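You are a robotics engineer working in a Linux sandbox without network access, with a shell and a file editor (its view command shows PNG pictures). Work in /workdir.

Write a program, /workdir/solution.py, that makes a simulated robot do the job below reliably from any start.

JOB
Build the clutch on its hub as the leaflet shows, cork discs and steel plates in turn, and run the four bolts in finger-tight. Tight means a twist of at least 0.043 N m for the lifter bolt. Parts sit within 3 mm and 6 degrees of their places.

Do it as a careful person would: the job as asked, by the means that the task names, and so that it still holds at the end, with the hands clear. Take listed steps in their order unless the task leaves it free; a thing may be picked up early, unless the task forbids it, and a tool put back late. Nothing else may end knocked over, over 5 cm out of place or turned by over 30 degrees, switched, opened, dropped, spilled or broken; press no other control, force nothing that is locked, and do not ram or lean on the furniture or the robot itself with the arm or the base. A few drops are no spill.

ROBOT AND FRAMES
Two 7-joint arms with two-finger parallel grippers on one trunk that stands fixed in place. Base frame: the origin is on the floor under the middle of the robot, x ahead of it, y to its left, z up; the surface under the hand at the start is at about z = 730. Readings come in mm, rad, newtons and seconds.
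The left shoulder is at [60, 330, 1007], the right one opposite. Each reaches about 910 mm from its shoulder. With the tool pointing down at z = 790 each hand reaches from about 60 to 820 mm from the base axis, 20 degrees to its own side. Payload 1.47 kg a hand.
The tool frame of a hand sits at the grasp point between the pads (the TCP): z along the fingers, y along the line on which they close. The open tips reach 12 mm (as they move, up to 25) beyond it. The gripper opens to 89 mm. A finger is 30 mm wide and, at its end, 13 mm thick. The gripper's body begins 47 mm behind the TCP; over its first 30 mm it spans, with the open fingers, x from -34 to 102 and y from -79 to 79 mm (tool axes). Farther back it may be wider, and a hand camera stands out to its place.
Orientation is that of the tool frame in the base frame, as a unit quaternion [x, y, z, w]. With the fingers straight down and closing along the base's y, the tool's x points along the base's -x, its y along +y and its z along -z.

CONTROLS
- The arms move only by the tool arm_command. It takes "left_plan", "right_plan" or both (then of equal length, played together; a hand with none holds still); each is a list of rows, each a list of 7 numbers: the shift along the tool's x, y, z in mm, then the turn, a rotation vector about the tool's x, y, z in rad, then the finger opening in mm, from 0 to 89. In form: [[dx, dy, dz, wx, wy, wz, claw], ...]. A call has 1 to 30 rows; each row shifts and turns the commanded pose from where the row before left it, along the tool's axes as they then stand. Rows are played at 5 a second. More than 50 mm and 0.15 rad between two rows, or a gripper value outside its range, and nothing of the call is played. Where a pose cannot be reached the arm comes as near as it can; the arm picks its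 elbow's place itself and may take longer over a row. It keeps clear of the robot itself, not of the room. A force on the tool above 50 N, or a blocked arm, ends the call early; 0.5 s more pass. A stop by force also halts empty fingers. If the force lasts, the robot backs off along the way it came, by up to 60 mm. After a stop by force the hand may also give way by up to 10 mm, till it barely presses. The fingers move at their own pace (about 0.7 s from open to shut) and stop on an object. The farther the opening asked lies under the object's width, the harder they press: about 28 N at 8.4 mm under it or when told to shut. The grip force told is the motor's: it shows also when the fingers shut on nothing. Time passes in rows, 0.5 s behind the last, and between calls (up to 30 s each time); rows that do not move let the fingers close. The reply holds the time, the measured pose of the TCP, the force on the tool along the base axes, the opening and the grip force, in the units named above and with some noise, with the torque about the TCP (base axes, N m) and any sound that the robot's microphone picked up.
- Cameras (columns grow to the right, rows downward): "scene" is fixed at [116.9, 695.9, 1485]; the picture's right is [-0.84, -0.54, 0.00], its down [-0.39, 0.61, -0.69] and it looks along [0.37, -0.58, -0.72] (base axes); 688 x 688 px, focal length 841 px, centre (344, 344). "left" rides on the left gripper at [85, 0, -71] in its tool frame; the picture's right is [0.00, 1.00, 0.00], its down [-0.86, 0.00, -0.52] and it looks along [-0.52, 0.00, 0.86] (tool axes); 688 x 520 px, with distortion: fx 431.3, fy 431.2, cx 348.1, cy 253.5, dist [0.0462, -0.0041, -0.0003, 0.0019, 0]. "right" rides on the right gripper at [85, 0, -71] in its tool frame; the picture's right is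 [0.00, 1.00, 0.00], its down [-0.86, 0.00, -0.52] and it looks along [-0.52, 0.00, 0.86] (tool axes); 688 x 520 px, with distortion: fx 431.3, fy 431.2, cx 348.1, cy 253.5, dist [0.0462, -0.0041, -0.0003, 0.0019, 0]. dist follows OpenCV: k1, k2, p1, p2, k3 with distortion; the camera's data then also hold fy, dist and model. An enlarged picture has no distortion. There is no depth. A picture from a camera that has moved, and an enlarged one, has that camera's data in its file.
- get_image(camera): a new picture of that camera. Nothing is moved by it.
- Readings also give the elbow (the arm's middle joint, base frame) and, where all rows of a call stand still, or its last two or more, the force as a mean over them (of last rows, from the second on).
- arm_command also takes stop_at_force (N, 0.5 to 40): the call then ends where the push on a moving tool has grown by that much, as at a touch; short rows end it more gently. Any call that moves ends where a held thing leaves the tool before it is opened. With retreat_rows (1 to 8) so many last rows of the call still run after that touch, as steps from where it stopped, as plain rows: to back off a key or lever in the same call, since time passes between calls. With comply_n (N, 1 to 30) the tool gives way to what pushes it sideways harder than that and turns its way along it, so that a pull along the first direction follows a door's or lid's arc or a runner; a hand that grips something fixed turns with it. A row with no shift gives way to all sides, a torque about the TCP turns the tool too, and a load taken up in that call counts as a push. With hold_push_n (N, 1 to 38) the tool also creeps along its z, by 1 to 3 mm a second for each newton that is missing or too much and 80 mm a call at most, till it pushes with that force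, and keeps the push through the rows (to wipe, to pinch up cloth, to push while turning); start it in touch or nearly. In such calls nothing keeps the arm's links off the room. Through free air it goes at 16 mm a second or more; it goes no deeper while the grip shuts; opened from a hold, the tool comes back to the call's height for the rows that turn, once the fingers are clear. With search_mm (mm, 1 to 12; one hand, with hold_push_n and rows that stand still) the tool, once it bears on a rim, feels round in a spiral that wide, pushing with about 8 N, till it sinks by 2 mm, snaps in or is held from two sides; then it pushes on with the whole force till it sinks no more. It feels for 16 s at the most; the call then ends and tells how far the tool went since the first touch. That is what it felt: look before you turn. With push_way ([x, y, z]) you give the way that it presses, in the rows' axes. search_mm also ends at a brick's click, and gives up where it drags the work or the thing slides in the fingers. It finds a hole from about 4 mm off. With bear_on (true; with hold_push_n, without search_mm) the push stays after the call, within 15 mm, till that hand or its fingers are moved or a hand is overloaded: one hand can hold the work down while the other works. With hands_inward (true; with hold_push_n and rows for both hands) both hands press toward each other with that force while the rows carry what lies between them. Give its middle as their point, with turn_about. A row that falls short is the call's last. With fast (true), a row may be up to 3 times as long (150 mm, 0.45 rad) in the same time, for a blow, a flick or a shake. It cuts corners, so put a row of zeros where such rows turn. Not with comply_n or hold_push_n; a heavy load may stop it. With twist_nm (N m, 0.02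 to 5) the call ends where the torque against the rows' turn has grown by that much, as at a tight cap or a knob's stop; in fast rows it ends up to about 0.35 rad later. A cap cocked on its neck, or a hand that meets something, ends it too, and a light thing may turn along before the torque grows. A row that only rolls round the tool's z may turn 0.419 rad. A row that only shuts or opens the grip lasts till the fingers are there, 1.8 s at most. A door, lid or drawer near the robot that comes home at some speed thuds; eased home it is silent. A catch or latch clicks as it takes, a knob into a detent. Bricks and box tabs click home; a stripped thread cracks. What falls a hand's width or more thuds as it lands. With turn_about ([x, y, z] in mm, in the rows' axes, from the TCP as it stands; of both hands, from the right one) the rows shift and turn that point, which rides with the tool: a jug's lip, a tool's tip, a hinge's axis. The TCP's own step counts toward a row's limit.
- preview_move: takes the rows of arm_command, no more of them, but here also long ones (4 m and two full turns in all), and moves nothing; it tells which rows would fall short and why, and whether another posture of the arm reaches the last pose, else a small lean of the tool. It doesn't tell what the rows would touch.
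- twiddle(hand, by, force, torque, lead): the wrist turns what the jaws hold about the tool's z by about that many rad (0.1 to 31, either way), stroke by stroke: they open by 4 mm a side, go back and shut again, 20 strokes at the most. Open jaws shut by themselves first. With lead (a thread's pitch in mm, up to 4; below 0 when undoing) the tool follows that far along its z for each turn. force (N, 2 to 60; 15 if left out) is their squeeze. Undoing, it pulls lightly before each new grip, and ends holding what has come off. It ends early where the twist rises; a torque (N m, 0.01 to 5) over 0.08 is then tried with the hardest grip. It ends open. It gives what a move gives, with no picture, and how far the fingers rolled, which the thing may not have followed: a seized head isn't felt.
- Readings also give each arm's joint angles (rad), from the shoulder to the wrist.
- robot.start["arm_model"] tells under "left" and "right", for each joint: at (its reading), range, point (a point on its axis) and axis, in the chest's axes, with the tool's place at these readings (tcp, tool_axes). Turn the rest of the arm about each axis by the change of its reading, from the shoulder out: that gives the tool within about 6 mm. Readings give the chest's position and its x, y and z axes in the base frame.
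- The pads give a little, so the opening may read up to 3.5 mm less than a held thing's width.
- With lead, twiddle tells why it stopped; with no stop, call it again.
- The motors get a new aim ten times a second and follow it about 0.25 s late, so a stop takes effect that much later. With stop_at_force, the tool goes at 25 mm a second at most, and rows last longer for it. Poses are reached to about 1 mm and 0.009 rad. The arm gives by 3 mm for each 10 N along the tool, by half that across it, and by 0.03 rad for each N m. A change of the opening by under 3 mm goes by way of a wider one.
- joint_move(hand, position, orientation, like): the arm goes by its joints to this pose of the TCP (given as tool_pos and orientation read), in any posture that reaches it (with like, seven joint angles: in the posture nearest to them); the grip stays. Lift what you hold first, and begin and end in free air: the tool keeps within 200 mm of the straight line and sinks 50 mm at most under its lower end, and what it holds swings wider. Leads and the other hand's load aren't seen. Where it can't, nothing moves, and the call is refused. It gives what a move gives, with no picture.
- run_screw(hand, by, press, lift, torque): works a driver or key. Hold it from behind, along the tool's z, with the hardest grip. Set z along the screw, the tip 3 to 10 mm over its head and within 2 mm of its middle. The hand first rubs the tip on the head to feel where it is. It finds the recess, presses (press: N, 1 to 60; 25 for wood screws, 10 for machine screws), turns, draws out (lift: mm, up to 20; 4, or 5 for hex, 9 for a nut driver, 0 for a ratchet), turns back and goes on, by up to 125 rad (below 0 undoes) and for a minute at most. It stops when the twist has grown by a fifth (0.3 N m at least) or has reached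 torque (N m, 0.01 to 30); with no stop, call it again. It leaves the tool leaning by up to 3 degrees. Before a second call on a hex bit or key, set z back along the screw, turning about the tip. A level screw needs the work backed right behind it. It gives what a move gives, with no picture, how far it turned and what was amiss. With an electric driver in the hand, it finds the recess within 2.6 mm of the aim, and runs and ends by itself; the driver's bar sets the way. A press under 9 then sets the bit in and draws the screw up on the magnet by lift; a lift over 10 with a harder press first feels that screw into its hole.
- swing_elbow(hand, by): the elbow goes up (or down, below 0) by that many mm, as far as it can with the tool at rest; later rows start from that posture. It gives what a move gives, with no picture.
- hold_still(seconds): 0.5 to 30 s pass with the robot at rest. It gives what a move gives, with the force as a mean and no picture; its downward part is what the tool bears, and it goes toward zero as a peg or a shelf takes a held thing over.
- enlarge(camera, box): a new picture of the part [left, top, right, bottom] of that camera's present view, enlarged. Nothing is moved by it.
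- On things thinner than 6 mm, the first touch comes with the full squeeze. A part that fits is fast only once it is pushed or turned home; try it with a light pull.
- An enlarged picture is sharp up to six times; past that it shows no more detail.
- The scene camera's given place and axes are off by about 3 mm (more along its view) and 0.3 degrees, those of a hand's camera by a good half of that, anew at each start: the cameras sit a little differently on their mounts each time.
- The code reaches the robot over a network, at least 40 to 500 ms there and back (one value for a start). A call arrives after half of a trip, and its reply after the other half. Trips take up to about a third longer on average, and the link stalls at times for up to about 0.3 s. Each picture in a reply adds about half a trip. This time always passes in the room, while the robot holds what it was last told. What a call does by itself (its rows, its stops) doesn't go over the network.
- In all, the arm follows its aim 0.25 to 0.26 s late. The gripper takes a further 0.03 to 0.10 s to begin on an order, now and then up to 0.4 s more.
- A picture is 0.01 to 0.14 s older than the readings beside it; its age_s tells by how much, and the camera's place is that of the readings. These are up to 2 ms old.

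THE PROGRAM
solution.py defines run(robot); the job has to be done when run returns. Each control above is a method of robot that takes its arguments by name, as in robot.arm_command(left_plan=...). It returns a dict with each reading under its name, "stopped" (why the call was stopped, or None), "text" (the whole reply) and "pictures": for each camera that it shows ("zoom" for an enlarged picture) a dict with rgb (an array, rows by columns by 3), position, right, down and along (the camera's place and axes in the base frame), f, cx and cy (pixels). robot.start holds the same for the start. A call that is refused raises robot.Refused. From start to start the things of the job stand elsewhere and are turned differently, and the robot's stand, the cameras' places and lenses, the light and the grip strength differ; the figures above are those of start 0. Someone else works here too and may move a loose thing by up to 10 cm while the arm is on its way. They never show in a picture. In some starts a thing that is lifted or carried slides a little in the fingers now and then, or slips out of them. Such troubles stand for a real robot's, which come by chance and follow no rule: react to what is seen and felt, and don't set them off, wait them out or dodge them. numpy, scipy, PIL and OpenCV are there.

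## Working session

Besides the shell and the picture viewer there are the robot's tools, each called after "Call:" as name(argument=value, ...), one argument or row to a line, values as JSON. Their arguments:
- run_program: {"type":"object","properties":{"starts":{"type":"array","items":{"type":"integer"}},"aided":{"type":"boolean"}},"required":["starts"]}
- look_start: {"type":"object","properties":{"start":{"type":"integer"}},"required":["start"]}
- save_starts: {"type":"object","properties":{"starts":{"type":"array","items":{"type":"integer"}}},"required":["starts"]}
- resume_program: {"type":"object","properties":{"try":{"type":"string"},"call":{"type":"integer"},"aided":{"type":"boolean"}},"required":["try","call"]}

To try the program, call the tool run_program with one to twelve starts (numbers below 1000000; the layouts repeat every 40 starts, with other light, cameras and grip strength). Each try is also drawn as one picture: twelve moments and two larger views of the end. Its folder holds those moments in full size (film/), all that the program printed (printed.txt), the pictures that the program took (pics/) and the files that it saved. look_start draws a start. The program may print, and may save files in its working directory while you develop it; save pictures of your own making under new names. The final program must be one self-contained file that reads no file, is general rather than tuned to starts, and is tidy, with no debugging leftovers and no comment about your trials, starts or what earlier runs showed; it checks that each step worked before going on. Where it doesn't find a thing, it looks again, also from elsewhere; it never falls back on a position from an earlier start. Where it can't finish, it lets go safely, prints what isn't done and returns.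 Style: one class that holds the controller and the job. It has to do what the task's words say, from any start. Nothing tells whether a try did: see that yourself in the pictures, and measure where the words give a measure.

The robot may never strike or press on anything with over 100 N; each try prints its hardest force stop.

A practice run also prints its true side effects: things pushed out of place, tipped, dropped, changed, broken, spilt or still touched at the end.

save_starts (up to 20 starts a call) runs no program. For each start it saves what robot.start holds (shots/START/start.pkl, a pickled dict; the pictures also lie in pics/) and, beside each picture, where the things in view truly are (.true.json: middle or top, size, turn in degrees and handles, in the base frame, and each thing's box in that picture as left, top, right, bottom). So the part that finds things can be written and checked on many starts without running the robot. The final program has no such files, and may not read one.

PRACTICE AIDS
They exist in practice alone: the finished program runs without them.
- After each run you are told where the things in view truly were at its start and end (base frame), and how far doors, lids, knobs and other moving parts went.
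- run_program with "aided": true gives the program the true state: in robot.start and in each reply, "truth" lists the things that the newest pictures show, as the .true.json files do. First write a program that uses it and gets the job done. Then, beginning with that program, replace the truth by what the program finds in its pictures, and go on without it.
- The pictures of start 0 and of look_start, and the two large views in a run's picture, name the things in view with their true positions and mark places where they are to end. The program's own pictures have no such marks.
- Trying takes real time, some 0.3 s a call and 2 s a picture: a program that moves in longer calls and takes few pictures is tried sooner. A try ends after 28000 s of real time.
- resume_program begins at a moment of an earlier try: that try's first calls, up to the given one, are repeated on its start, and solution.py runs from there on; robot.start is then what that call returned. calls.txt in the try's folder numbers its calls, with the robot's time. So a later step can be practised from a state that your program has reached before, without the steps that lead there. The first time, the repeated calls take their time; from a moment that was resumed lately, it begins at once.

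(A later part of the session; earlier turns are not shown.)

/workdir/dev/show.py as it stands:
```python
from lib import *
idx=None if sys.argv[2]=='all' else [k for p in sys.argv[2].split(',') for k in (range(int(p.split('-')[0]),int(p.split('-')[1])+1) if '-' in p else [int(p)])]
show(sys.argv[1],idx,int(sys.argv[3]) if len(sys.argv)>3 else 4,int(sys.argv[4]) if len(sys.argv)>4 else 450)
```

```bash
cd /workdir; cat src/o_find.py; cat dev/build.py; cat dev/x9.py; cat dev/cl.sh dev/lg.sh; ls dev
```

```text
    # --------------------------------------------------------------- looking

    def covers_of(self, thing):
        return without([self.hub, *self.built, *self.loose], thing)

    def is_hidden(self, hand, tool, thing):
        """Whether the hub hides most of a thing from the camera of a hand at this pose."""
        camera = Record(pose=compose(tool, self.mount[hand]))
        return behind_things(skin(thing), camera, [self.hub, *self.built]).mean() > 0.6 and not self.is_on_hub(thing)

    def see_again(self, hand, thing, doubt):
        """Fits a thing anew where it is thought to be; tells whether it is there, as far as can be seen."""
        if self.is_hidden(hand, self.tool(hand), thing):
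            log('  blind')  #D
            return True
        view = self.look(hand, skin(thing), 5 + 2 * np.sqrt(doubt[0, 0]))
        found = fit(view, thing.kind, thing.pose, doubt, self.covers_of(thing))
        log('  again', desc(found), 'moved', change_between(thing.pose, found.pose)[:3])  #D
        if convincing(found):
            thing.pose, thing.doubt = found.pose, found.doubt + camera_doubt(view, found)
        else:
            thing.doubt = doubt + spread(1.5, 2, 6, 2)
        return convincing(found)

    def find_hub(self):
        """Looks over the bench for the hub; tells whether it is found."""
        for x, y in ((470, -110), (470, 130), (470, -290), (640, -110), (640, 130), (340, 0)):
            hand = self.hands_for((x, y))[0]
            if self.view_from(hand, np.array([x, y, TABLE]), OVERVIEW):
                for point in hub_hints(plan_of(self.look(hand), BASE_TOP + 15))[:3]:
                    view = self.look(hand, point, 95)
                    foot = on_level(view, project(view, point), BASE_TOP + FLANGE_TOP) - FLANGE_TOP * UP
                    hub = max((fit(view, "hub", (foot, about_z(yaw)), spread(5, 1, 0.3, 5)) for yaw in (0, -15, 15)),
                              key=attrgetter("score"))
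                    log('hub', desc(hub))  #D
                    if hub.score > LIKELY:
                        self.hub = hub
                        return True
        return False

    def see_hub(self, hand, view):
        """The hub and what is on it as this camera places them; while it is bare, the sighting is kept."""
        hub = self.hub
        if in_sight(view, skin(hub)).mean() > 0.6:
            found = fit(self.look(hand, skin(hub)), "hub", hub.pose, spread(2.5, 2, 0.3, 0.6), self.built)
            log('  hub', desc(found))  #D
            hub = found if found.score > LIKELY else hub
        if hub is not self.hub and not self.built:
            self.sightings.append((*hub.pose[0][:2], heading(hub.pose[1][:, 0]), pixels_per_mm(view, hub.pose[0]) ** 2))
            x, y, yaw = np.average(np.array(self.sightings)[:, :3], 0, [row[3] for row in self.sightings])
            self.hub.pose = (np.array([x, y, BASE_TOP]), about_z(yaw))
        shift = compose(hub.pose, inverse(self.hub.pose))
        return [hub] + [Record(kind=part.kind, pose=compose(shift, part.pose)) for part in self.built]

    def map_bench(self, plan):
        """Adds to the map of the bench, and from it finds the edge by the wall and the foot of the leaflet."""
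        ground = opened(plan.wood | plan.yellow | plan.green | plan.blue, 4).astype(np.uint8)
        outlines = cv2.findContours(ground, cv2.RETR_EXTERNAL, cv2.CHAIN_APPROX_SIMPLE)[0]
        cv2.drawContours(self.bench, [line for line in outlines if cv2.contourArea(line) > 2000], -1, 1, cv2.FILLED)
        offset = GRID - self.hub.pose[0][:2]
        inside = ((offset > WORK_AREA[0]) & (offset < WORK_AREA[1])).all(-1)
        rows, columns = ((self.bench * inside).sum(axis) > 40 for axis in (1, 0))
        self.bench_edge = min([self.bench_edge, *GRID[0, columns, 1]])
        beyond = np.cumsum(opened(self.bench == 0, 16) & (offset[..., 0] > 265), 0) > 0
        self.area = cv2.erode(np.uint8(np.outer(rows, columns) & ~beyond), disc(8)) > 0
        feet = GRID[beyond.argmax(0), np.arange(GRID.shape[1])][beyond.any(0) & inside.any(0)][::7]
        self.leaflet = np.array([(x + 8 + 0.4 * z, y, TABLE + z, 12) for x, y in feet for z in range(0, 300, 15)
                                 if x < self.hub.pose[0][0] + WORK_AREA[1][0] - 40]).reshape(-1, 4)

    def note(self, hand, point, kinds, fixed):
        """Looks closely at a hint, and lists the part that is there if it is a new one."""
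        view = self.look(hand, point, SHAPES[kinds[0]].radius + 18)
        floor = BASE_TOP if over_base(self.hub, point) or kinds[0] not in SLIM else TABLE + 3
        found = recognise(view, point, kinds, floor, fixed + (self.loose if kinds == ROUND else []))
        log('  hint', kinds[0], point[:2], 'proof %.2f' % found.proof, desc(found))  #D
        if not convincing(found, 0.17 if found.kind == "star" else 0.06):
            return
        wide = found.kind in ROUND
        taken = [middle(other) for other in self.loose + fixed[1:] if (other.kind in ROUND) == wide]
        taken += [] if wide else [to_world(fixed[0].pose, (*screw, 3)) for screw in SCREWS]
        apart = norm(project(view, np.reshape(taken, (-1, 3))) - project(view, middle(found)))
        if (apart > (3 if wide else 8) * pixels_per_mm(view, point)).all():
            found.doubt, found.failures = found.doubt + camera_doubt(view, found), 0
            self.loose.append(found)
            log('NEW', desc(found))  #D

    def take_stock(self, hand, centre, reach):
        """Brings the list of loose parts up to date, as far as the camera sees them round a point."""
        view = self.look(hand)
        fixed = self.see_hub(hand, view) if norm((self.hub.pose[0] - centre)[:2]) < reach + 70 else [self.hub, *self.built]
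        from_above = view.pose[1][2, 2] < -0.75
        if from_above:
            self.map_bench(plan_of(view, TABLE))
        for thing in list(self.loose):
            points = skin(thing)
            shown = (in_sight(view, points) & ~behind_things(points, view, fixed)).mean()
            if shown > 0.6 and norm((middle(thing) - centre)[:2]) < reach:
                if not self.see_again(hand, thing, thing.doubt + camera_doubt(view, thing)) and shown > 0.8:
                    self.loose = without(self.loose, thing)
                    log('GONE', desc(thing))  #D
        plan = plan_of(view, PART_LEVEL)
        if from_above:
            self.ground = np.where(plan.shown, ground_in(plan, fixed + self.loose), self.ground)
        allowed = self.area & (norm(GRID - centre[:2]) < reach) & (cv2.erode(np.uint8(plan.shown), disc(6)) > 0)
        unseen = allowed & (cv2.erode(np.uint8(plan.shown), disc(20)) > 0) & from_above
        for _ in range(12):
            hints = round_hints(plan, fixed + self.loose, unseen)
            if not hints:
                break
            unseen &= ~footprint(hints[0], 8)
            self.note(hand, hints[0], ROUND, fixed)
        if self.lacks("star"):
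            for point in star_hints(plan, allowed & ~explained_by(plan, fixed + self.of_kind("gold"), 6))[:2]:
                self.note(hand, point, ("star",), fixed)
        for kind in filter(self.lacks, SLIM):
            for point in patch_hints(plan, fixed + self.loose, allowed, kind)[:8]:
                self.note(hand, point, (kind,), fixed)

    def inspect(self, point, distance, slopes=(90, 75, 62), bearings=range(0, 360, 45)):
        """Takes stock round a point with whichever camera can get there."""
        for hand in self.hands_for(point):
            if self.view_from(hand, point, distance, slopes, bearings):
                log('inspect', hand, point, distance, slopes)  #D
                self.take_stock(hand, point, 0.6 * distance)
                return

    def stations(self):
        """Points that cover the work area, those on the right of the hub first."""
        offsets = [(-20, -110), (205, -110), (205, -345), (-20, -345), (-20, 125), (205, 125), (205, 360), (-20, 360)]
        return [np.r_[self.hub.pose[0][:2] + offset, TABLE] for offset in offsets]

    def peek_under(self, bearing):
        """Takes stock of what lies under the hub's flange on one side."""
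        point = self.hub.pose[0] + 25 * spoke(float(bearing)) + 8 * UP
        self.inspect(point, 210, (33, 40), (bearing, bearing - 20, bearing + 20))

    def survey(self):
        for point in self.stations():
            self.inspect(point, OVERVIEW)
        for bearing in (135, 225, 315, 45):
            self.peek_under(bearing)

    def of_kind(self, kind):
        return [thing for thing in self.loose if thing.kind == kind]

    def lacks(self, kind):
        """Whether fewer parts of a kind are known than are still to be fitted."""
        return len(self.of_kind(kind)) < sum(name == kind for name, _ in STEPS[len(self.built):])

    def search(self, kind, count):
        """Looks round, and again from elsewhere, till so many parts of a kind are known; tells whether they are."""
        looks = [partial(self.inspect, self.hub.pose[0], 300)]
        looks += [partial(self.peek_under, bearing) for bearing in range(0, 360, 60) if kind in SLIM]
        looks += [partial(self.inspect, point, distance, slopes)
                  for distance, slopes in ((OVERVIEW, (90, 75)), (320, (58, 70))) for point in self.stations()]
        while looks and len(self.of_kind(kind)) < count:
            looks.pop(0)()
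        return len(self.of_kind(kind)) >= count
import glob,sys,re
src=''.join(open(f).read() for f in sorted(glob.glob('/workdir/src/*.py')))
if sys.argv[1:]==['final']:
    src=''.join(l for l in src.splitlines(True) if not l.rstrip().endswith('#D'))
else:
    src+=open('/workdir/dev/hooks.py').read()
    for a in sys.argv[1:]:
        if ':' in a: src=src.replace('RESUME = None','RESUME = (%r, %s)'%tuple(a.split(':')))
        else: src+='\n\n'+open(f'/workdir/dev/{a}.py').read()
open('/workdir/solution.py','w').write(src); compile(src,'solution.py','exec'); print(len(src.splitlines()),'lines')
WALL = 1300
def _clear(self):
    log('CLEAR', self.state['t'])
    self.rake_out()
    log('END', self.state['t'], [(t.kind, round(float(self.off_axis(t))), round(float(degrees_between(t.pose[1][:, 2], UP)))) for t in self.loose if t.kind in SLIM])
    hand = self.fetch('steel')
    return 'test'
Clutch.follow_leaflet = _clear
#!/bin/bash
# usage: cl.sh run  -> the clearing stage of a log
awk '/ CLEAR /{p=1} /STEP 0 |CLEARED/{p=0} p' /workdir/runs/$1/log.txt | grep -v "peaks\| travel \|  again\| hub hub\|  hint\|carry\|inspect" | cut -c1-${W:-170}
#!/bin/bash
# usage: lg.sh run fromstep [tostep]
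awk -v a="STEP $2 " -v b="STEP ${3:-99} " 'index($0,a){p=1} index($0,b){p=0} p' /workdir/runs/$1/log.txt | grep -v "peaks\| travel \|  again\| hub hub\|  hint" | cut -c1-${W:-170}
__pycache__
bh.py
bh2.py
build.py
census.py
cl.sh
e1.py
e2.py
e3.py
e4.py
e5.py
e6.py
e7.py
e8.py
ed.py
fake.py
hooks.py
hubs.pkl
layouts.py
lb.py
lb2.py
lg.sh
lib.py
m_hub.py
m_noise.py
m_parts.py
meas.py
mon.log
mon.sh
mont.py
noise.pkl
off1.py
off2.py
off3.py
prof1.py
q.py
q2.py
reg.py
rib.py
rib2.py
rib3.py
show.py
star1.py
star2.py
surv.py
t1.py
t2.py
t3.py
t4.py
t5.py
t6.py
t7.py
t8.py
t9.py
tests.py
truth.py
under.py
why.py
x1.py
x2.py
x3.py
x4.py
x5.py
x6.py
x7.py
x8.py
x9.py
xlib.py
```

```bash
cd /workdir; for s in 73 78 56 41; do echo "=== $s"; W=200 dev/cl.sh 067_start$s | grep -v "close in\|shut\|WEIGHT\|NEW\|turns" | head -42; done
```

```text
=== 73
[96/73] CLEAR 73.6
[96/73] RAKE spring [ 301.09 -150.13  739.05] tilt 0.6 yaw 150.0 sc 0.82 rel [-29.09 -25.36  12.05]
[96/73]   rake from 159 cost 2.0 [('bolt', [28.0, -96.0]), ('spring', [-96.0, 87.0])]
[96/73]   rake from -77 cost 2.8 [('steel', [74.0, -182.0]), ('bolt', [28.0, -96.0])]
[101/77] grip right bolt cost 0.7 room 14.9 final at [ 357.82 -220.88  748.05] tilt 0 below 3.5 width 10.5 clash -14.6 z [ 0.13 -0.22 -0.97]
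[109/80]   load sc 0.78 slid [ 0.07  0.02 -0.07  0.16 -0.29 -0.08] opening 10.3 20.7
[111/80] arm_command STOP stopped in row 14 (right hand): touch
[111/80] PARKED bolt [ 356.79 -410.18  733.96] tilt 0.0 yaw -60.0 sc 0.00 z [-0.   -0.26 -0.96] True
[113/80] RAKE spring [ 301.09 -150.13  739.05] tilt 0.6 yaw 150.0 sc 0.82 rel [-29.07 -25.4   12.05]
[113/80]   rake from 159 cost 1.0 [('spring', [-96.0, 87.0])]
[113/80]   rake from -77 cost 1.8 [('steel', [74.0, -182.0])]
[118/83] grip right spring cost 0.8 room 25.8 final at [234.31 -39.   746.71] tilt 0 below 7.0 width 16.0 clash -10.3 z [ 0.48 -0.13 -0.87]
[126/86]   load sc 0.79 slid [ 0.2  -1.61 -0.28  0.44 -0.38  0.38] opening 16.1 18.9
[128/86] arm_command STOP stopped in row 12 (right hand): touch
[128/86] PARKED spring [330.04  71.32 735.43] tilt 0.0 yaw -45.1 sc 0.00 z [ 0.52 -0.02 -0.86] True
[130/86] RAKE spring [ 301.09 -150.13  739.05] tilt 0.6 yaw 150.0 sc 0.82 rel [-29.07 -25.4   12.05]
[130/86]   rake from 159 cost 0.0 []
[130/86]   rake from -77 cost 1.8 [('steel', [74.0, -182.0])]
[134/88] grip left cork cost 0.0 room 22.3 final at [566.86  76.   737.82] tilt 7 below 4.5 width 19.7 clash -0.3 z [-0.11 -0.07 -0.99]
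[144/91]   load sc 0.74 slid [ 0.07 -0.57 -0.18 -0.21 -0.15 -0.08] opening 19.5 16.7
[148/92]   load sc 0.74 slid [-0.27 -0.31  0.46  0.07 -0.18  0.35] opening 19.5 16.1
[150/92] arm_command STOP stopped in row 9 (left hand): touch
[150/92] PARKED cork [452.69  70.7  743.  ] tilt 0.0 yaw -90.6 sc 0.00 z [ 0.01  0.   -1.  ] True
[158/95] RAKE spring [ 301.09 -150.13  739.05] tilt 0.6 yaw 150.0 sc 0.82 rel [-29.02 -25.3   12.05]
[158/95]   rake from 159 cost 0.0 []
[158/95]   rake from -77 cost 1.8 [('steel', [74.0, -182.0])]
[165/99] grip left cork cost 0.0 room 34.6 final at [499.65  70.57 744.63] tilt 0 below 4.5 width 19.7 clash -4.2 z [-0.  0. -1.]
[174/102]   load sc 0.73 slid [-1.44 -0.19 -0.11 -0.13 -0.11  1.33] opening 19.8 16.5
[174/102] NO RAKE left True
[176/102] arm_command STOP stopped in row 7 (left hand): touch
[176/102] PARKED cork [473.94  54.92 742.2 ] tilt 0.0 yaw -91.4 sc 0.00 z [ 0.01 -0.01 -1.  ] True
[183/105] RAKE spring [ 301.09 -150.13  739.05] tilt 0.6 yaw 150.0 sc 0.82 rel [-29.05 -25.2   12.05]
[183/105]   rake from 159 cost 0.0 []
[183/105]   rake from -77 cost 1.7 [('steel', [74.0, -181.0])]
[189/108] grip right cork cost 2.0 room 34.9 final at [474.91 102.77 744.81] tilt 0 below 4.5 width 19.7 clash -4.4 z [-0.  0. -1.]
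[199/111]   load sc 0.74 slid [-1.49  0.22  0.12  0.05  0.02  1.12] opening 19.4 16.6
[199/111] NO RAKE right True
[201/111] arm_command STOP stopped in row 8 (right hand): touch
[201/111] PARKED cork [454.45  69.5  743.  ] tilt 0.0 yaw -90.9 sc 0.00 z [ 0.  0. -1.] True
[209/114] RAKE spring [ 301.09 -150.13  739.05] tilt 0.6 yaw 150.0 sc 0.82 rel [-29.06 -25.12  12.05]
[209/114]   rake from 159 cost 0.0 []
[209/114]   rake from -77 cost 1.7 [('steel', [74.0, -181.0])]
=== 78
[109/88] CLEAR 123.3
[109/88] RAKE bolt [286.04 -37.69 737.47] tilt 1.0 yaw -25.0 sc 1.00 rel [-43.97 -13.06   9.67]
[109/88]   rake from 135 cost 2.0 [('spring', [-49.0, -96.0]), ('bolt', [-96.0, 27.0])]
[109/88]   rake from -101 cost 2.0 [('spring', [-49.0, -96.0]), ('bolt', [-96.0, 27.0])]
[115/92] grip left bolt cost 0.3 room 17.6 final at [233.18   2.95 748.44] tilt 0 below 3.5 width 10.5 clash -15.0 z [ 0.25  0.07 -0.97]
[124/95]   load sc 0.72 slid [-0.08 -0.6   0.26  1.41 -0.11  0.61] opening 9.9 27.9
[126/95] arm_command STOP stopped in row 13 (left hand): touch
[126/95] PARKED bolt [368.78 254.35 734.5 ] tilt 0.0 yaw 29.8 sc 0.00 z [ 0.15  0.21 -0.97] True
[128/95] RAKE bolt [286.04 -37.69 737.47] tilt 1.0 yaw -25.0 sc 1.00 rel [-43.92 -13.09   9.67]
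[128/95]   rake from 135 cost 1.0 [('spring', [-49.0, -95.0])]
[128/95]   rake from -101 cost 1.0 [('spring', [-49.0, -95.0])]
[135/99] grip right spring cost 0.9 room 6.9 final at [ 281.86 -120.69  745.81] tilt 0 below 7.0 width 16.0 clash -9.4 z [ 0.35 -0.35 -0.87]
[143/102]   load sc 0.69 slid [-0.24 -0.75  0.13  2.17 -1.66  1.28] opening 15.8 22.9
[145/102] arm_command STOP stopped in row 12 (right hand): touch
[145/102] PARKED spring [ 400.65 -299.63  736.53] tilt 0.0 yaw -135.7 sc 0.00 z [ 0.23 -0.48 -0.85] True
[147/102] RAKE bolt [286.04 -37.69 737.47] tilt 1.0 yaw -25.0 sc 1.00 rel [-43.93 -13.01   9.67]
[147/102]   rake from 134 cost 0.0 []
[147/102]   rake from -102 cost 0.0 []
[157/108] grip left cork cost 0.0 room 24.5 final at [334.81 104.11 744.43] tilt 0 below 4.5 width 19.7 clash -4.2 z [-0.    0.01 -1.  ]
[167/111]   load sc 0.72 slid [-0.18 -1.49  0.51  0.54  0.18  0.06] opening 19.6 21.9
[171/112]   load sc 0.74 slid [ 0.05 -0.02 -0.04 -0.06 -0.12  0.06] opening 19.6 22.1
[173/112] arm_command STOP stopped in row 8 (left hand): touch
[173/112] PARKED cork [287.64 205.9  743.  ] tilt 0.0 yaw 30.1 sc 0.00 z [ 0.01  0.   -1.  ] True
[183/115] RAKE bolt [286.04 -37.69 737.47] tilt 1.0 yaw -25.0 sc 1.00 rel [-43.87 -12.99   9.67]
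[183/115]   rake from 134 cost 0.2 []
[183/115]   rake from -102 cost 0.0 []
[189/118] grip right cork cost 2.0 room 25.4 final at [312.18 246.29 743.7 ] tilt 6 below 4.5 width 19.7 clash -0.9 z [ 0.1  0.  -1. ]
[200/121]   load sc 0.72 slid [ 0.06 -1.19 -0.21  0.02 -0.08 -0.78] opening 19.6 22.7
[200/121] NO RAKE right True
[202/121] arm_command STOP stopped in row 10 (right hand): touch
[202/121] PARKED cork [287.34 203.84 740.46] tilt 0.0 yaw 30.9 sc 0.00 z [-0.  0. -1.] True
[210/124] RAKE bolt [286.04 -37.69 737.47] tilt 1.0 yaw -25.0 sc 1.00 rel [-43.86 -12.96   9.67]
[210/124]   rake from 134 cost 0.2 []
[210/124]   rake from -102 cost 0.0 []
[215/127] grip right cork cost 8.2 room 16.6 final at [329.06 229.27 744.63] tilt 6 below 6.5 width 16.9 clash -1.0 z [-0.17  0.44 -0.88]
[225/130]   load sc 0.75 slid [-0.78 -1.46 -0.22  0.66  0.16 -0.62] opening 17.3 21.8
[225/130] NO RAKE right True
[227/130] arm_command STOP stopped in row 11 (right hand): touch
[227/130] PARKED cork [284.98 204.29 738.33] tilt 0.0 yaw 30.9 sc 0.00 z [-0.25  0.44 -0.86] True
[235/133] RAKE bolt [286.04 -37.69 737.47] tilt 1.0 yaw -25.0 sc 1.00 rel [-43.83 -12.95   9.67]
[235/133]   rake from 134 cost 0.2 []
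[235/133]   rake from -102 cost 0.0 []
=== 56
[87/66] CLEAR 87.1
[87/66] RAKE spring [285.56 -11.52 741.5 ] tilt 0.5 yaw -90.1 sc 0.71 rel [-44.1   13.27  14.5 ]
[87/66]   rake from 101 cost 3.5 [('steel', [-46.0, -92.0]), ('spring', [-101.0, 24.0]), ('bolt', [-106.0, 71.0])]
[87/66]   rake from -135 cost 4.0 [('steel', [-46.0, -92.0]), ('star', [-30.0, -136.0]), ('spring', [-101.0, 24.0]), ('bolt', [-106.0, 71.0])]
[92/70] grip right spring cost 0.8 room 12.7 final at [228.08  -0.85 744.83] tilt 1 below 7.0 width 16.0 clash -8.4 z [ 0.48 -0.13 -0.87]
[100/73]   load sc 0.84 slid [-0.45 -0.35  0.17  0.32 -0.22  0.05] opening 15.8 23.1
[102/73] arm_command STOP stopped in row 12 (right hand): touch
[102/73] PARKED spring [ 376.21 -219.43  734.63] tilt 0.0 yaw -178.5 sc 0.00 z [ 0.26 -0.44 -0.86] True
[104/73] RAKE spring [285.56 -11.52 741.5 ] tilt 0.5 yaw -90.1 sc 0.71 rel [-44.1   13.27  14.5 ]
[104/73]   rake from 101 cost 2.5 [('steel', [-45.0, -93.0]), ('bolt', [-107.0, 70.0])]
[104/73]   rake from -135 cost 3.0 [('steel', [-45.0, -93.0]), ('star', [-30.0, -136.0]), ('bolt', [-107.0, 70.0])]
[109/76] grip left bolt cost 0.6 room 22.7 final at [223.82  46.92 747.53] tilt 0 below 3.5 width 10.5 clash -14.1 z [ 0.24  0.08 -0.97]
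[118/79]   load sc 0.52 slid [-0.72 -0.51 -0.65 -0.42 -2.56  0.08] opening 10.1 27.4
[120/79] arm_command STOP stopped in row 13 (left hand): touch
[120/79] PARKED bolt [428.83 244.34 735.35] tilt 0.0 yaw 29.4 sc 0.00 z [ 0.15  0.26 -0.95] True
[122/79] RAKE spring [285.56 -11.52 741.5 ] tilt 0.5 yaw -90.1 sc 0.71 rel [-44.07  13.09  14.5 ]
[122/79]   rake from 101 cost 1.5 [('steel', [-45.0, -93.0])]
[122/79]   rake from -135 cost 2.0 [('steel', [-45.0, -93.0]), ('star', [-29.0, -136.0])]
[123/79] RISE right [  3. -26.  -1. 116.  -2.  45.   3.]
[124/79] NO TRAVEL right [236.68 -91.86 891.75] [ 0.33 -0.19 -0.93] [ 0.8  -0.46  0.38]
[131/83] grip right star cost 1.3 room 5.6 final at [ 299.34 -162.72  741.32] tilt 8 below 4.2 width 59.6 clash -3.0 z [ 0.02 -0.13 -0.99]
[140/86]   load sc 0.78 slid [ 0.    0.14  0.51 -0.02 -0.2   0.04] opening 58.9 21.8
[143/86] arm_command STOP stopped in row 8 (right hand): touch
[143/86] PARKED star [527.95 -92.86 741.52] tilt 0.0 yaw -74.9 sc 0.00 z [-0.  0. -1.] True
[145/86] RAKE spring [285.56 -11.52 741.5 ] tilt 0.5 yaw -90.1 sc 0.71 rel [-44.03  13.18  14.5 ]
[145/86]   rake from 101 cost 1.5 [('steel', [-45.0, -92.0])]
[145/86]   rake from -135 cost 1.0 [('steel', [-45.0, -92.0])]
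[150/89] grip right steel cost 0.8 room 9.2 final at [ 328.47 -120.09  738.58] tilt 6 below 4.0 width 13.8 clash -2.7 z [-0.01  0.1  -1.  ]
[162/92]   load sc 0.71 slid [-0.12  0.28  0.2   0.63 -0.25 -0.27] opening 14.0 18.8
[165/92] arm_command STOP stopped in row 8 (right hand): touch
[165/92] PARKED steel [ 286.7  -186.35  742.88] tilt 0.0 yaw 0.2 sc 0.00 z [ 0.01  0.01 -1.  ] True
[167/92] RAKE spring [285.56 -11.52 741.5 ] tilt 0.5 yaw -90.1 sc 0.71 rel [-44.    13.27  14.5 ]
[167/92]   rake from 101 cost 0.5 []
[167/92]   rake from -135 cost 1.0 [('steel', [-43.0, -161.0])]
[174/96] grip left cork cost 0.0 room 32.6 final at [499.37 172.46 749.22] tilt 7 below 4.5 width 19.7 clash -4.9 z [ 0.    0.12 -0.99]
[183/99]   load sc 0.73 slid [ 0.18  0.55 -0.12 -0.29  0.33  0.37] opening 19.6 16.4
[187/100]   load sc 0.25 slid [ 2.66  0.03  0.03  2.28 -5.48 -3.75] opening 19.2 14.8
[189/100] arm_command STOP stopped in row 9 (left hand): touch
[189/100] PARKED cork [477.09 154.07 741.81] tilt 0.0 yaw 89.7 sc 0.00 z [ 0.  0. -1.] True
[197/103] RAKE spring [285.56 -11.52 741.5 ] tilt 0.5 yaw -90.1 sc 0.71 rel [-44.07  13.24  14.5 ]
[197/103]   rake from 101 cost 0.5 []
[197/103]   rake from -135 cost 1.0 [('steel', [-43.0, -161.0])]
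=== 41
[118/97] CLEAR 199.7
[118/97] RAKE spring [512.6   12.29 742.34] tilt 0.7 yaw 180.0 sc 0.73 rel [-17.63  37.54  15.34]
[118/97]   rake from 53 cost 3.5 [('spring', [-18.0, 97.0]), ('bolt', [24.0, 97.0])]
[118/97]   rake from 177 cost 5.0 [('spring', [-18.0, 97.0]), ('bolt', [24.0, 97.0]), ('bolt', [-112.0, -26.0]), ('bolt', [-103.0, -63.0]), ('star', [-76.0, 182.0])]
[123/101] grip left spring cost 0.5 room 10.4 final at [512.44  72.07 745.91] tilt 1 below 7.0 width 16.0 clash -9.5 z [ 0.   -0.5  -0.87]
[131/104]   load sc 0.85 slid [-0.22  0.03  0.19 -0.14 -0.3  -0.13] opening 15.3 25.1
[133/104] arm_command STOP stopped in row 13 (left hand): touch
[133/104] PARKED spring [535.63 184.25 734.52] tilt 0.0 yaw -59.5 sc 0.00 z [-0.   -0.51 -0.86] True
[135/104] RAKE spring [512.6   12.29 742.34] tilt 0.7 yaw 180.0 sc 0.73 rel [-17.63  37.54  15.34]
[135/104]   rake from 53 cost 2.5 [('bolt', [25.0, 97.0])]
[135/104]   rake from 177 cost 4.0 [('bolt', [25.0, 97.0]), ('bolt', [-112.0, -26.0]), ('bolt', [-103.0, -63.0]), ('star', [-75.0, 182.0])]
[141/108] grip left bolt cost 0.0 room 8.1 final at [555.59  72.12 747.71] tilt 0 below 3.5 width 10.5 clash -14.2 z [ 0.25  0.07 -0.97]
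[150/111]   load sc 0.62 slid [-0.06 -0.35  0.01  0.5  -0.07  0.36] opening 9.9 28.1
[152/111] arm_command STOP stopped in row 13 (left hand): touch
[152/111] PARKED bolt [471.55 245.31 734.04] tilt 0.0 yaw 29.7 sc 0.00 z [ 0.13  0.22 -0.97] True
[154/111] RAKE spring [512.6   12.29 742.34] tilt 0.7 yaw 180.0 sc 0.73 rel [-17.63  37.54  15.34]
[154/111]   rake from 53 cost 1.5 []
[154/111]   rake from 177 cost 3.0 [('bolt', [-112.0, -26.0]), ('bolt', [-103.0, -63.0]), ('star', [-75.0, 182.0])]
[159/114] grip left cork cost 3.0 room 29.4 final at [680.21 162.82 745.95] tilt 7 below 4.5 width 19.7 clash 0.7 z [-0.1  -0.06 -0.99]
[169/117]   load sc 0.75 slid [-0.34 -0.89 -0.29  0.33  0.21 -0.75] opening 19.5 27.8
[173/118]   load sc 0.74 slid [-0.03 -0.01  0.09  0.05  0.18  0.01] opening 19.5 27.7
[175/118] arm_command STOP stopped in row 7 (left hand): touch
[175/118] PARKED cork [682.68 149.3  741.47] tilt 0.0 yaw -59.5 sc 0.00 z [-0.    0.01 -1.  ] True
[183/122] RAKE spring [512.6   12.29 742.34] tilt 0.7 yaw 180.0 sc 0.73 rel [-17.62  37.53  15.34]
[183/122]   rake from 53 cost 3.1 [('cork', [153.0, 174.0])]
[183/122]   rake from 177 cost 3.0 [('bolt', [-111.0, -27.0]), ('bolt', [-102.0, -63.0]), ('star', [-75.0, 182.0])]
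[187/125] grip right bolt cost 0.0 room 6.9 final at [417.34 -52.39 748.14] tilt 0 below 3.5 width 10.5 clash -14.7 z [ 0.24 -0.08 -0.97]
[196/128]   load sc 0.70 slid [ 0.02  0.   -0.01  0.74  0.   -0.24] opening 10.0 27.9
[198/128] arm_command STOP stopped in row 14 (right hand): touch
[198/128] PARKED bolt [ 675.39 -215.31  734.38] tilt 0.0 yaw 0.5 sc 0.00 z [ 0.22 -0.14 -0.97] True
[200/128] RAKE spring [512.6   12.29 742.34] tilt 0.7 yaw 180.0 sc 0.73 rel [-17.62  37.53  15.34]
[200/128]   rake from 53 cost 3.1 [('cork', [153.0, 174.0])]
[200/128]   rake from 177 cost 2.0 [('bolt', [-103.0, -64.0]), ('star', [-75.0, 182.0])]
[205/131] grip right bolt cost 0.1 room 19.0 final at [427.31 -89.82 747.87] tilt 0 below 3.5 width 10.5 clash -14.5 z [ 0.22 -0.14 -0.97]
[213/134]   load sc 0.75 slid [-0.3   0.05  0.12 -1.56 -0.35 -0.34] opening 10.0 27.9
[215/134] arm_command STOP stopped in row 14 (right hand): touch
[215/134] PARKED bolt [ 668.19 -279.86  733.67] tilt 0.0 yaw -30.2 sc 0.00 z [ 0.15 -0.22 -0.96] True
[217/134] RAKE spring [512.6   12.29 742.34] tilt 0.7 yaw 180.0 sc 0.73 rel [-17.62  37.53  15.34]
[217/134]   rake from 53 cost 3.1 [('cork', [153.0, 174.0])]
[217/134]   rake from 177 cost 1.0 [('star', [-75.0, 182.0])]
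[225/139] grip left star cost 1.0 room 29.0 final at [454.   156.   744.21] tilt 0 below 4.2 width 59.6 clash -5.8 z [-0.  0. -1.]
[233/142]   load sc 0.81 slid [-0.01 -0.42  0.06  0.38 -0.68 -0.01] opening 58.6 27.4
```

```bash
cd /workdir; cat dev/fake.py dev/hooks.py; cat src/d_hand.py | head -60; sed -n 1,40p src/b_shapes.py
```

```text
from lib import *
def fake(start=0):
    S=pickle.load(open(f'/workdir/shots/{start}/start.pkl','rb')); S['arm_model']=pickle.load(open('/workdir/runs/007_start0/arm.pkl','rb')); c=Clutch(Record(start=S,Refused=ValueError))
    def swing_to(hand,pose,angles):
        c.aim[hand]=pose; c.state[hand+'_joint angles']=angles; c.state[hand+'_tool_pos']=pose[0]; c.state[hand+'_orientation']=Rotation.from_matrix(pose[1]).as_quat(); return True
    def set_claw(hand,o,rows=1): c.state[hand+'_opening']=o; c.claw[hand]=o
    c.swing_to=swing_to; c.set_claw=set_claw; c.calibrate=lambda h:0
    return c
def restore(run,call=None):
    c=fake(); d0=None
    with open(glob.glob(f'/workdir/runs/{run}*/states.pk')[0] if not os.path.exists(f'/workdir/runs/{run}') else f'/workdir/runs/{run}/states.pk','rb') as f:
        while 1:
            try: n,d=pickle.load(f)
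            except EOFError: break
            if call is None or n<=call: d0=d
    c.__dict__.update(pickle.loads(__import__('zlib').decompress(d0) if d0[0]==0x78 else d0))
    for h in HANDS:
        q=c.__dict__.get('_q',{}).get(h); q=c.posture(h,c.aim[h]) if q is None else q
        c.swing_to(h,c.aim[h],q); c.state[h+'_opening']=c.load[h].width if c.load[h] else c.claw[h]
    return c


# ---- development hooks (not part of the final program)
import zlib as _zlib, pickle as _pk, os as _os, time as _time
np.set_printoptions(precision=2, suppress=True, linewidth=200, legacy='1.25')
_LOG = open('log.txt', 'a', buffering=1) if _os.path.basename(_os.getcwd()) not in ('dev', 'workdir') else None
_N = [0, 0]
RESUME = None
LIMIT, WALL, _OVER, _WAIT, _T0 = 3600, 3900, [], {}, _os.times()[4]
def wall(): return _os.times()[4] - _T0
def log(*a):
    print('[%d/%d]' % tuple(_N), *a, file=_LOG)
def desc(t): return '%s %s tilt %.1f yaw %.1f sc %.2f' % (t.kind, t.pose[0], degrees_between(t.pose[1][:, 2], UP), heading(t.pose[1][:, 0]), getattr(t, 'score', 0))
def _hook():
    call, picture, init = Clutch.call, Clutch.picture, Clutch.__init__
    last = [None]
    def call2(self, control, **k):
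        self._q = {h: self.joints(h) for h in HANDS}
        if last[0] not in (None, 'enlarge'):
            with open('states.pk', 'ab') as f: _pk.dump((_N[0], _zlib.compress(_pk.dumps({a: b for a, b in self.__dict__.items() if a not in ('robot', 'state', 'views')}), 1)), f)
        if (self.state['t'] > LIMIT or wall() > WALL) and not _OVER:
            _OVER.append(1); log('TIME LIMIT'); raise self.robot.Refused('time limit of the trial')
        t0 = wall(); r = call(self, control, **k); _N[0] += 1; last[0] = control; _WAIT[control] = round(_WAIT.get(control, 0) + wall() - t0, 1)
        if r.get('stopped'): log(control, 'STOP', r['stopped'].split(';')[0].split('(the readings')[0][:110].replace('the force on the tool changed by as much as was asked', 'touch'))
        for key in r:
            if 'sound' in key or 'heard' in key: log('SOUND', r[key])
        if control == 'joint_move':
            q = np.array(r[k['hand'] + '_joint angles'])
            if abs(q - k['like']).max() > 0.3: log('JOINTS DIFFER', np.degrees(q).round(), 'asked', np.degrees(k['like']).round(), r[k['hand'] + '_tool_pos'], r[k['hand'] + '_elbow'])
        if control == 'twiddle' or 'search_mm' in k: log(' | '.join(l for l in r['text'].split('\n') if not l.startswith(('left', 'right', 'chest', 't:')))[:420])
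        return r
    def picture2(self, hand, box=(0, 0, *FRAME)):
        v = picture(self, hand, box); _N[1] += 1
        d = dict(png=cv2.imencode('.jpg', v.rgb[..., ::-1], [1, 97, cv2.IMWRITE_JPEG_SAMPLING_FACTOR, cv2.IMWRITE_JPEG_SAMPLING_FACTOR_444])[1], pose=v.pose, tool=v.tool, focal=v.focal, centre=v.centre, hand=hand, opening=self.opening(hand), n=tuple(_N), aim=self.aim[hand], measured=self.measured(hand), q=self.state[hand + '_joint angles'], truth=self.state.get('truth'))
        with open('views.pk', 'ab') as f: _pk.dump(d, f)
        return v
    def init2(self, robot):
        if 'arm_model' not in robot.start: robot.start['arm_model'] = _pk.load(open('/workdir/runs/007_start0/arm.pkl', 'rb'))
        extra = 'chest position' not in robot.start
        if extra: robot.start.update(robot.hold_still(seconds=.5))
        init(self, robot)
        if RESUME:
            _N[0] = RESUME[1] + extra; path = '/workdir/runs/%s/states.pk' % RESUME[0]
            if _os.path.exists(path):
                with open(path, 'rb') as f:
                    while True:
                        try: n, d = _pk.load(f)
                        except EOFError: break
                        if n <= RESUME[1]: keep = d
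                    self.__dict__.update(_pk.loads(_zlib.decompress(keep) if keep[0] == 0x78 else keep))
                for h in HANDS:
                    if norm(self.aim[h][0] - self.measured(h)[0]) > 3: self.aim[h] = self.measured(h)
    Clutch.call, Clutch.picture, Clutch.__init__ = call2, picture2, init2
_hook()


# ------------------------------------------------------------- hand and arm

CAMERA_WAY = unit([-0.5175, 0, 0.8557])
MOUNT = (np.array([85.0, 0, -71]), np.array([[0, 1, 0], np.cross(CAMERA_WAY, [0, 1, 0]), CAMERA_WAY]).T)
FRAME = np.array([688, 520])
LENS_FOCAL, LENS_CENTRE = 431.3, np.array([348.1, 253.5])
WIDE_OPEN = 89.0


def tip_reach(opening):
    """How far the finger tips stand beyond the tool's origin."""
    return np.sqrt(52.7 ** 2 - (opening / 2 - 9.5) ** 2) - 27.3


def hand_boxes(opening, shut=None):
    """Boxes (low corner, high corner) that the hand fills as it shuts; in its tool frame, fingers first."""
    shut = opening if shut is None else shut
    half, tip = opening / 2, max(tip_reach(opening), tip_reach(shut))
    finger = [((-15.5, shut / 2, tip - 57), (15.5, half + 9.5, tip)),
              ((-15.5, shut / 2, tip - 57), (15.5, half + 12.8, tip - 4)),
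              ((-16, half, -95), (16, 44 + 0.82 * half, tip - 35 - half / 2))]
    mirrored = [((x0, -y1, z0), (x1, -y0, z1)) for (x0, y0, z0), (x1, y1, z1) in finger]
    body = [((-38, -52, -160), (38, 52, -46)), ((30, -16, -102), (109, 16, -60)),
            ((-58, -25, -122), (-30, 25, -80)), ((-48, -48, -290), (48, 48, -160))]
    return np.array([box for pair in zip(finger, mirrored) for box in pair] + body, float)


def box_corners(boxes):
    return np.stack([boxes[..., corner, [0, 1, 2]] for corner in product((0, 1), repeat=3)], -2)


def finger_outline(opening):
    """Places and tangents of the fingers' outline as the hand camera sees it."""
    half, tip = opening / 2, tip_reach(opening)
    rows = []
    for side in (-1, 1):
        rows += [(x, side * half, tip - 1.2, 1, 0, 0) for x in np.arange(-10, 10.1, 1.5)]
        rows += [(-15, side * half, tip - z, 0, 0, 1) for z in np.arange(6, 26, 1.5)]
        rows += [(16, side * (half + 6.8), tip - z, 0, 0, 1) for z in np.arange(5, 17, 1.5)]
        rows += [(15.03, side * (half + y), tip - 1.38, 0, 1, 0) for y in np.arange(3, 6.1, 0.4)]
    rows = np.array(rows)
    return rows[:, :3], rows[:, 3:]


def mount_from_fingers(views, opening):
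    """The pose of a hand camera in its tool frame that puts the fingers where these views show them."""
    points, tangents = finger_outline(opening)
    shift = np.zeros(3)
    for search in (2.5, 0.5, 0):
        found = []
        for view in views:
            view.pose = (MOUNT[0] + shift, MOUNT[1])
            seen = in_sight(view, points)
            pixels, normals, slopes = edge_frames(view, points[seen], tangents[seen], 0)
            found.append((view, pixels, normals, -slopes[:, :3]))
        slopes = np.vstack([item[3] for item in found])
        if search:
            reach = 9 * search * norm(slopes).max() / 3


# ------------------------------------------------------------------ shapes
# A shape has its origin under its middle and z along its axis. It is a set of
# edge points (place, tangent, normal of the wall, +1 for an upper edge or -1
# for a lower one, 1 if the edge looks the same at any turn about z) and a set
# of tubes (x, y, inner radius, outer radius, bottom, top) that hide edges.

def arc(radius, degrees, centre=(0, 0), hole=False):
    """Points of a circle at the given angles, with the normals of its wall."""
    way = spoke(np.asarray(degrees, float).ravel())
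    return way * radius + [*centre, 0], -way if hole else way


def circle(radius, count, centre=(0, 0), hole=False):
    return arc(radius, (np.arange(count) + 0.5) * 360 / count, centre, hole)


def repeated(points, normals, count, first=0.0):
    turns = [about_z(first + 360 / count * k) for k in range(count)]
    flat = [np.c_[np.array(a, float), np.zeros(len(a))] for a in (points, normals)]
    return tuple(np.vstack([a @ t.T for t in turns]) for a in flat)


def edge(contour, z, side=1, is_round=False):
    points, normals = contour
    tags = np.tile([side, is_round], (len(points), 1))
    return np.c_[points + z * UP, np.cross(UP, normals), normals, tags]


def wall(contour, bottom, top, is_round=False):
    return np.vstack([edge(contour, top, 1, is_round), edge(contour, bottom, -1, is_round)])


def shape(edges, tubes, period, flanks=()):
    tubes = np.array(tubes, float)
    return Record(edges=np.vstack(edges), tubes=tubes, period=period, flanks=flanks,
                  radius=(norm(tubes[:, :2]) + tubes[:, 3]).max(), height=tubes[:, 5].max())
```

```bash
cd /workdir; awk -F'[][/]' '$2>=143 && $2<=158' runs/067_start73/log.txt | cut -c1-200; sed -n 143,150p runs/067_start73/calls.txt | cut -c1-400; ls runs/067_start73 runs/067_start73/film
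```

```text
[143/90] WEIGHT cork [0.04, 0.05, -0.19]
[144/91]   load sc 0.74 slid [ 0.07 -0.57 -0.18 -0.21 -0.15 -0.08] opening 19.5 16.7
[144/91] carry left [172.42 -82.89 810.27]
[148/92]   load sc 0.74 slid [-0.27 -0.31  0.46  0.07 -0.18  0.35] opening 19.5 16.1
[148/92] carry left [428.35  30.52 776.59]
[150/92] arm_command STOP stopped in row 9 (left hand): touch
[150/92] PARKED cork [452.69  70.7  743.  ] tilt 0.0 yaw -90.6 sc 0.00 z [ 0.01  0.   -1.  ] True
[152/92] travel left 0 [ 550.  470. 1250.] [-21. -21.  -0. 111.  20.  49. -29.]
[153/92] travel right 0 [ 312.52 -234.32  830.42] [-13. -15.  -0. 166.  60.  59. 111.]
[155/92] inspect right [ 311.34 -141.3   746.  ] 210 (33, 40)
[157/94]   hub hub [ 329.84 -125.53  738.42] tilt 0.2 yaw -0.1 sc 0.56
[158/95]   again spring [ 398.18 -149.81  737.18] tilt 90.1 yaw 90.4 sc 0.88 moved [ 0.37 -0.63 -0.2 ]
[158/95] peaks []
[158/95] RAKE spring [ 301.09 -150.13  739.05] tilt 0.6 yaw 150.0 sc 0.82 rel [-29.02 -25.3   12.05]
[158/95]   rake from 159 cost 0.0 []
[158/95]   rake from -77 cost 1.8 [('steel', [74.0, -182.0])]
[158/95] travel right 0 [ 550. -420. 1250.] [-14. -24.  -0. 114.  13.  47. -19.]
143 160.2 s hold_still
144 160.3 s enlarge
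145 167.5 s arm_command
146 177.4 s arm_command
147 179.6 s arm_command
148 179.7 s enlarge
149 185.1 s arm_command
150 187.5 s arm_command
runs/067_start73:
calls.txt
film
film.png
log.txt
pics
printed.txt
solution.py
states.pk
views.pk

runs/067_start73/film:
00_0s.png
01_25s.png
02_58s.png
03_81s.png
04_107s.png
05_145s.png
06_228s.png
07_298s.png
08_376s.png
09_465s.png
10_649s.png
11_753s.png
```

```bash
cd /workdir/dev; timeout 100 python3 show.py 067_start73 93,94,103,104 2 688; tail -30 ../runs/067_start73/printed.txt | cut -c1-300
```

```text
Not done: test.
```

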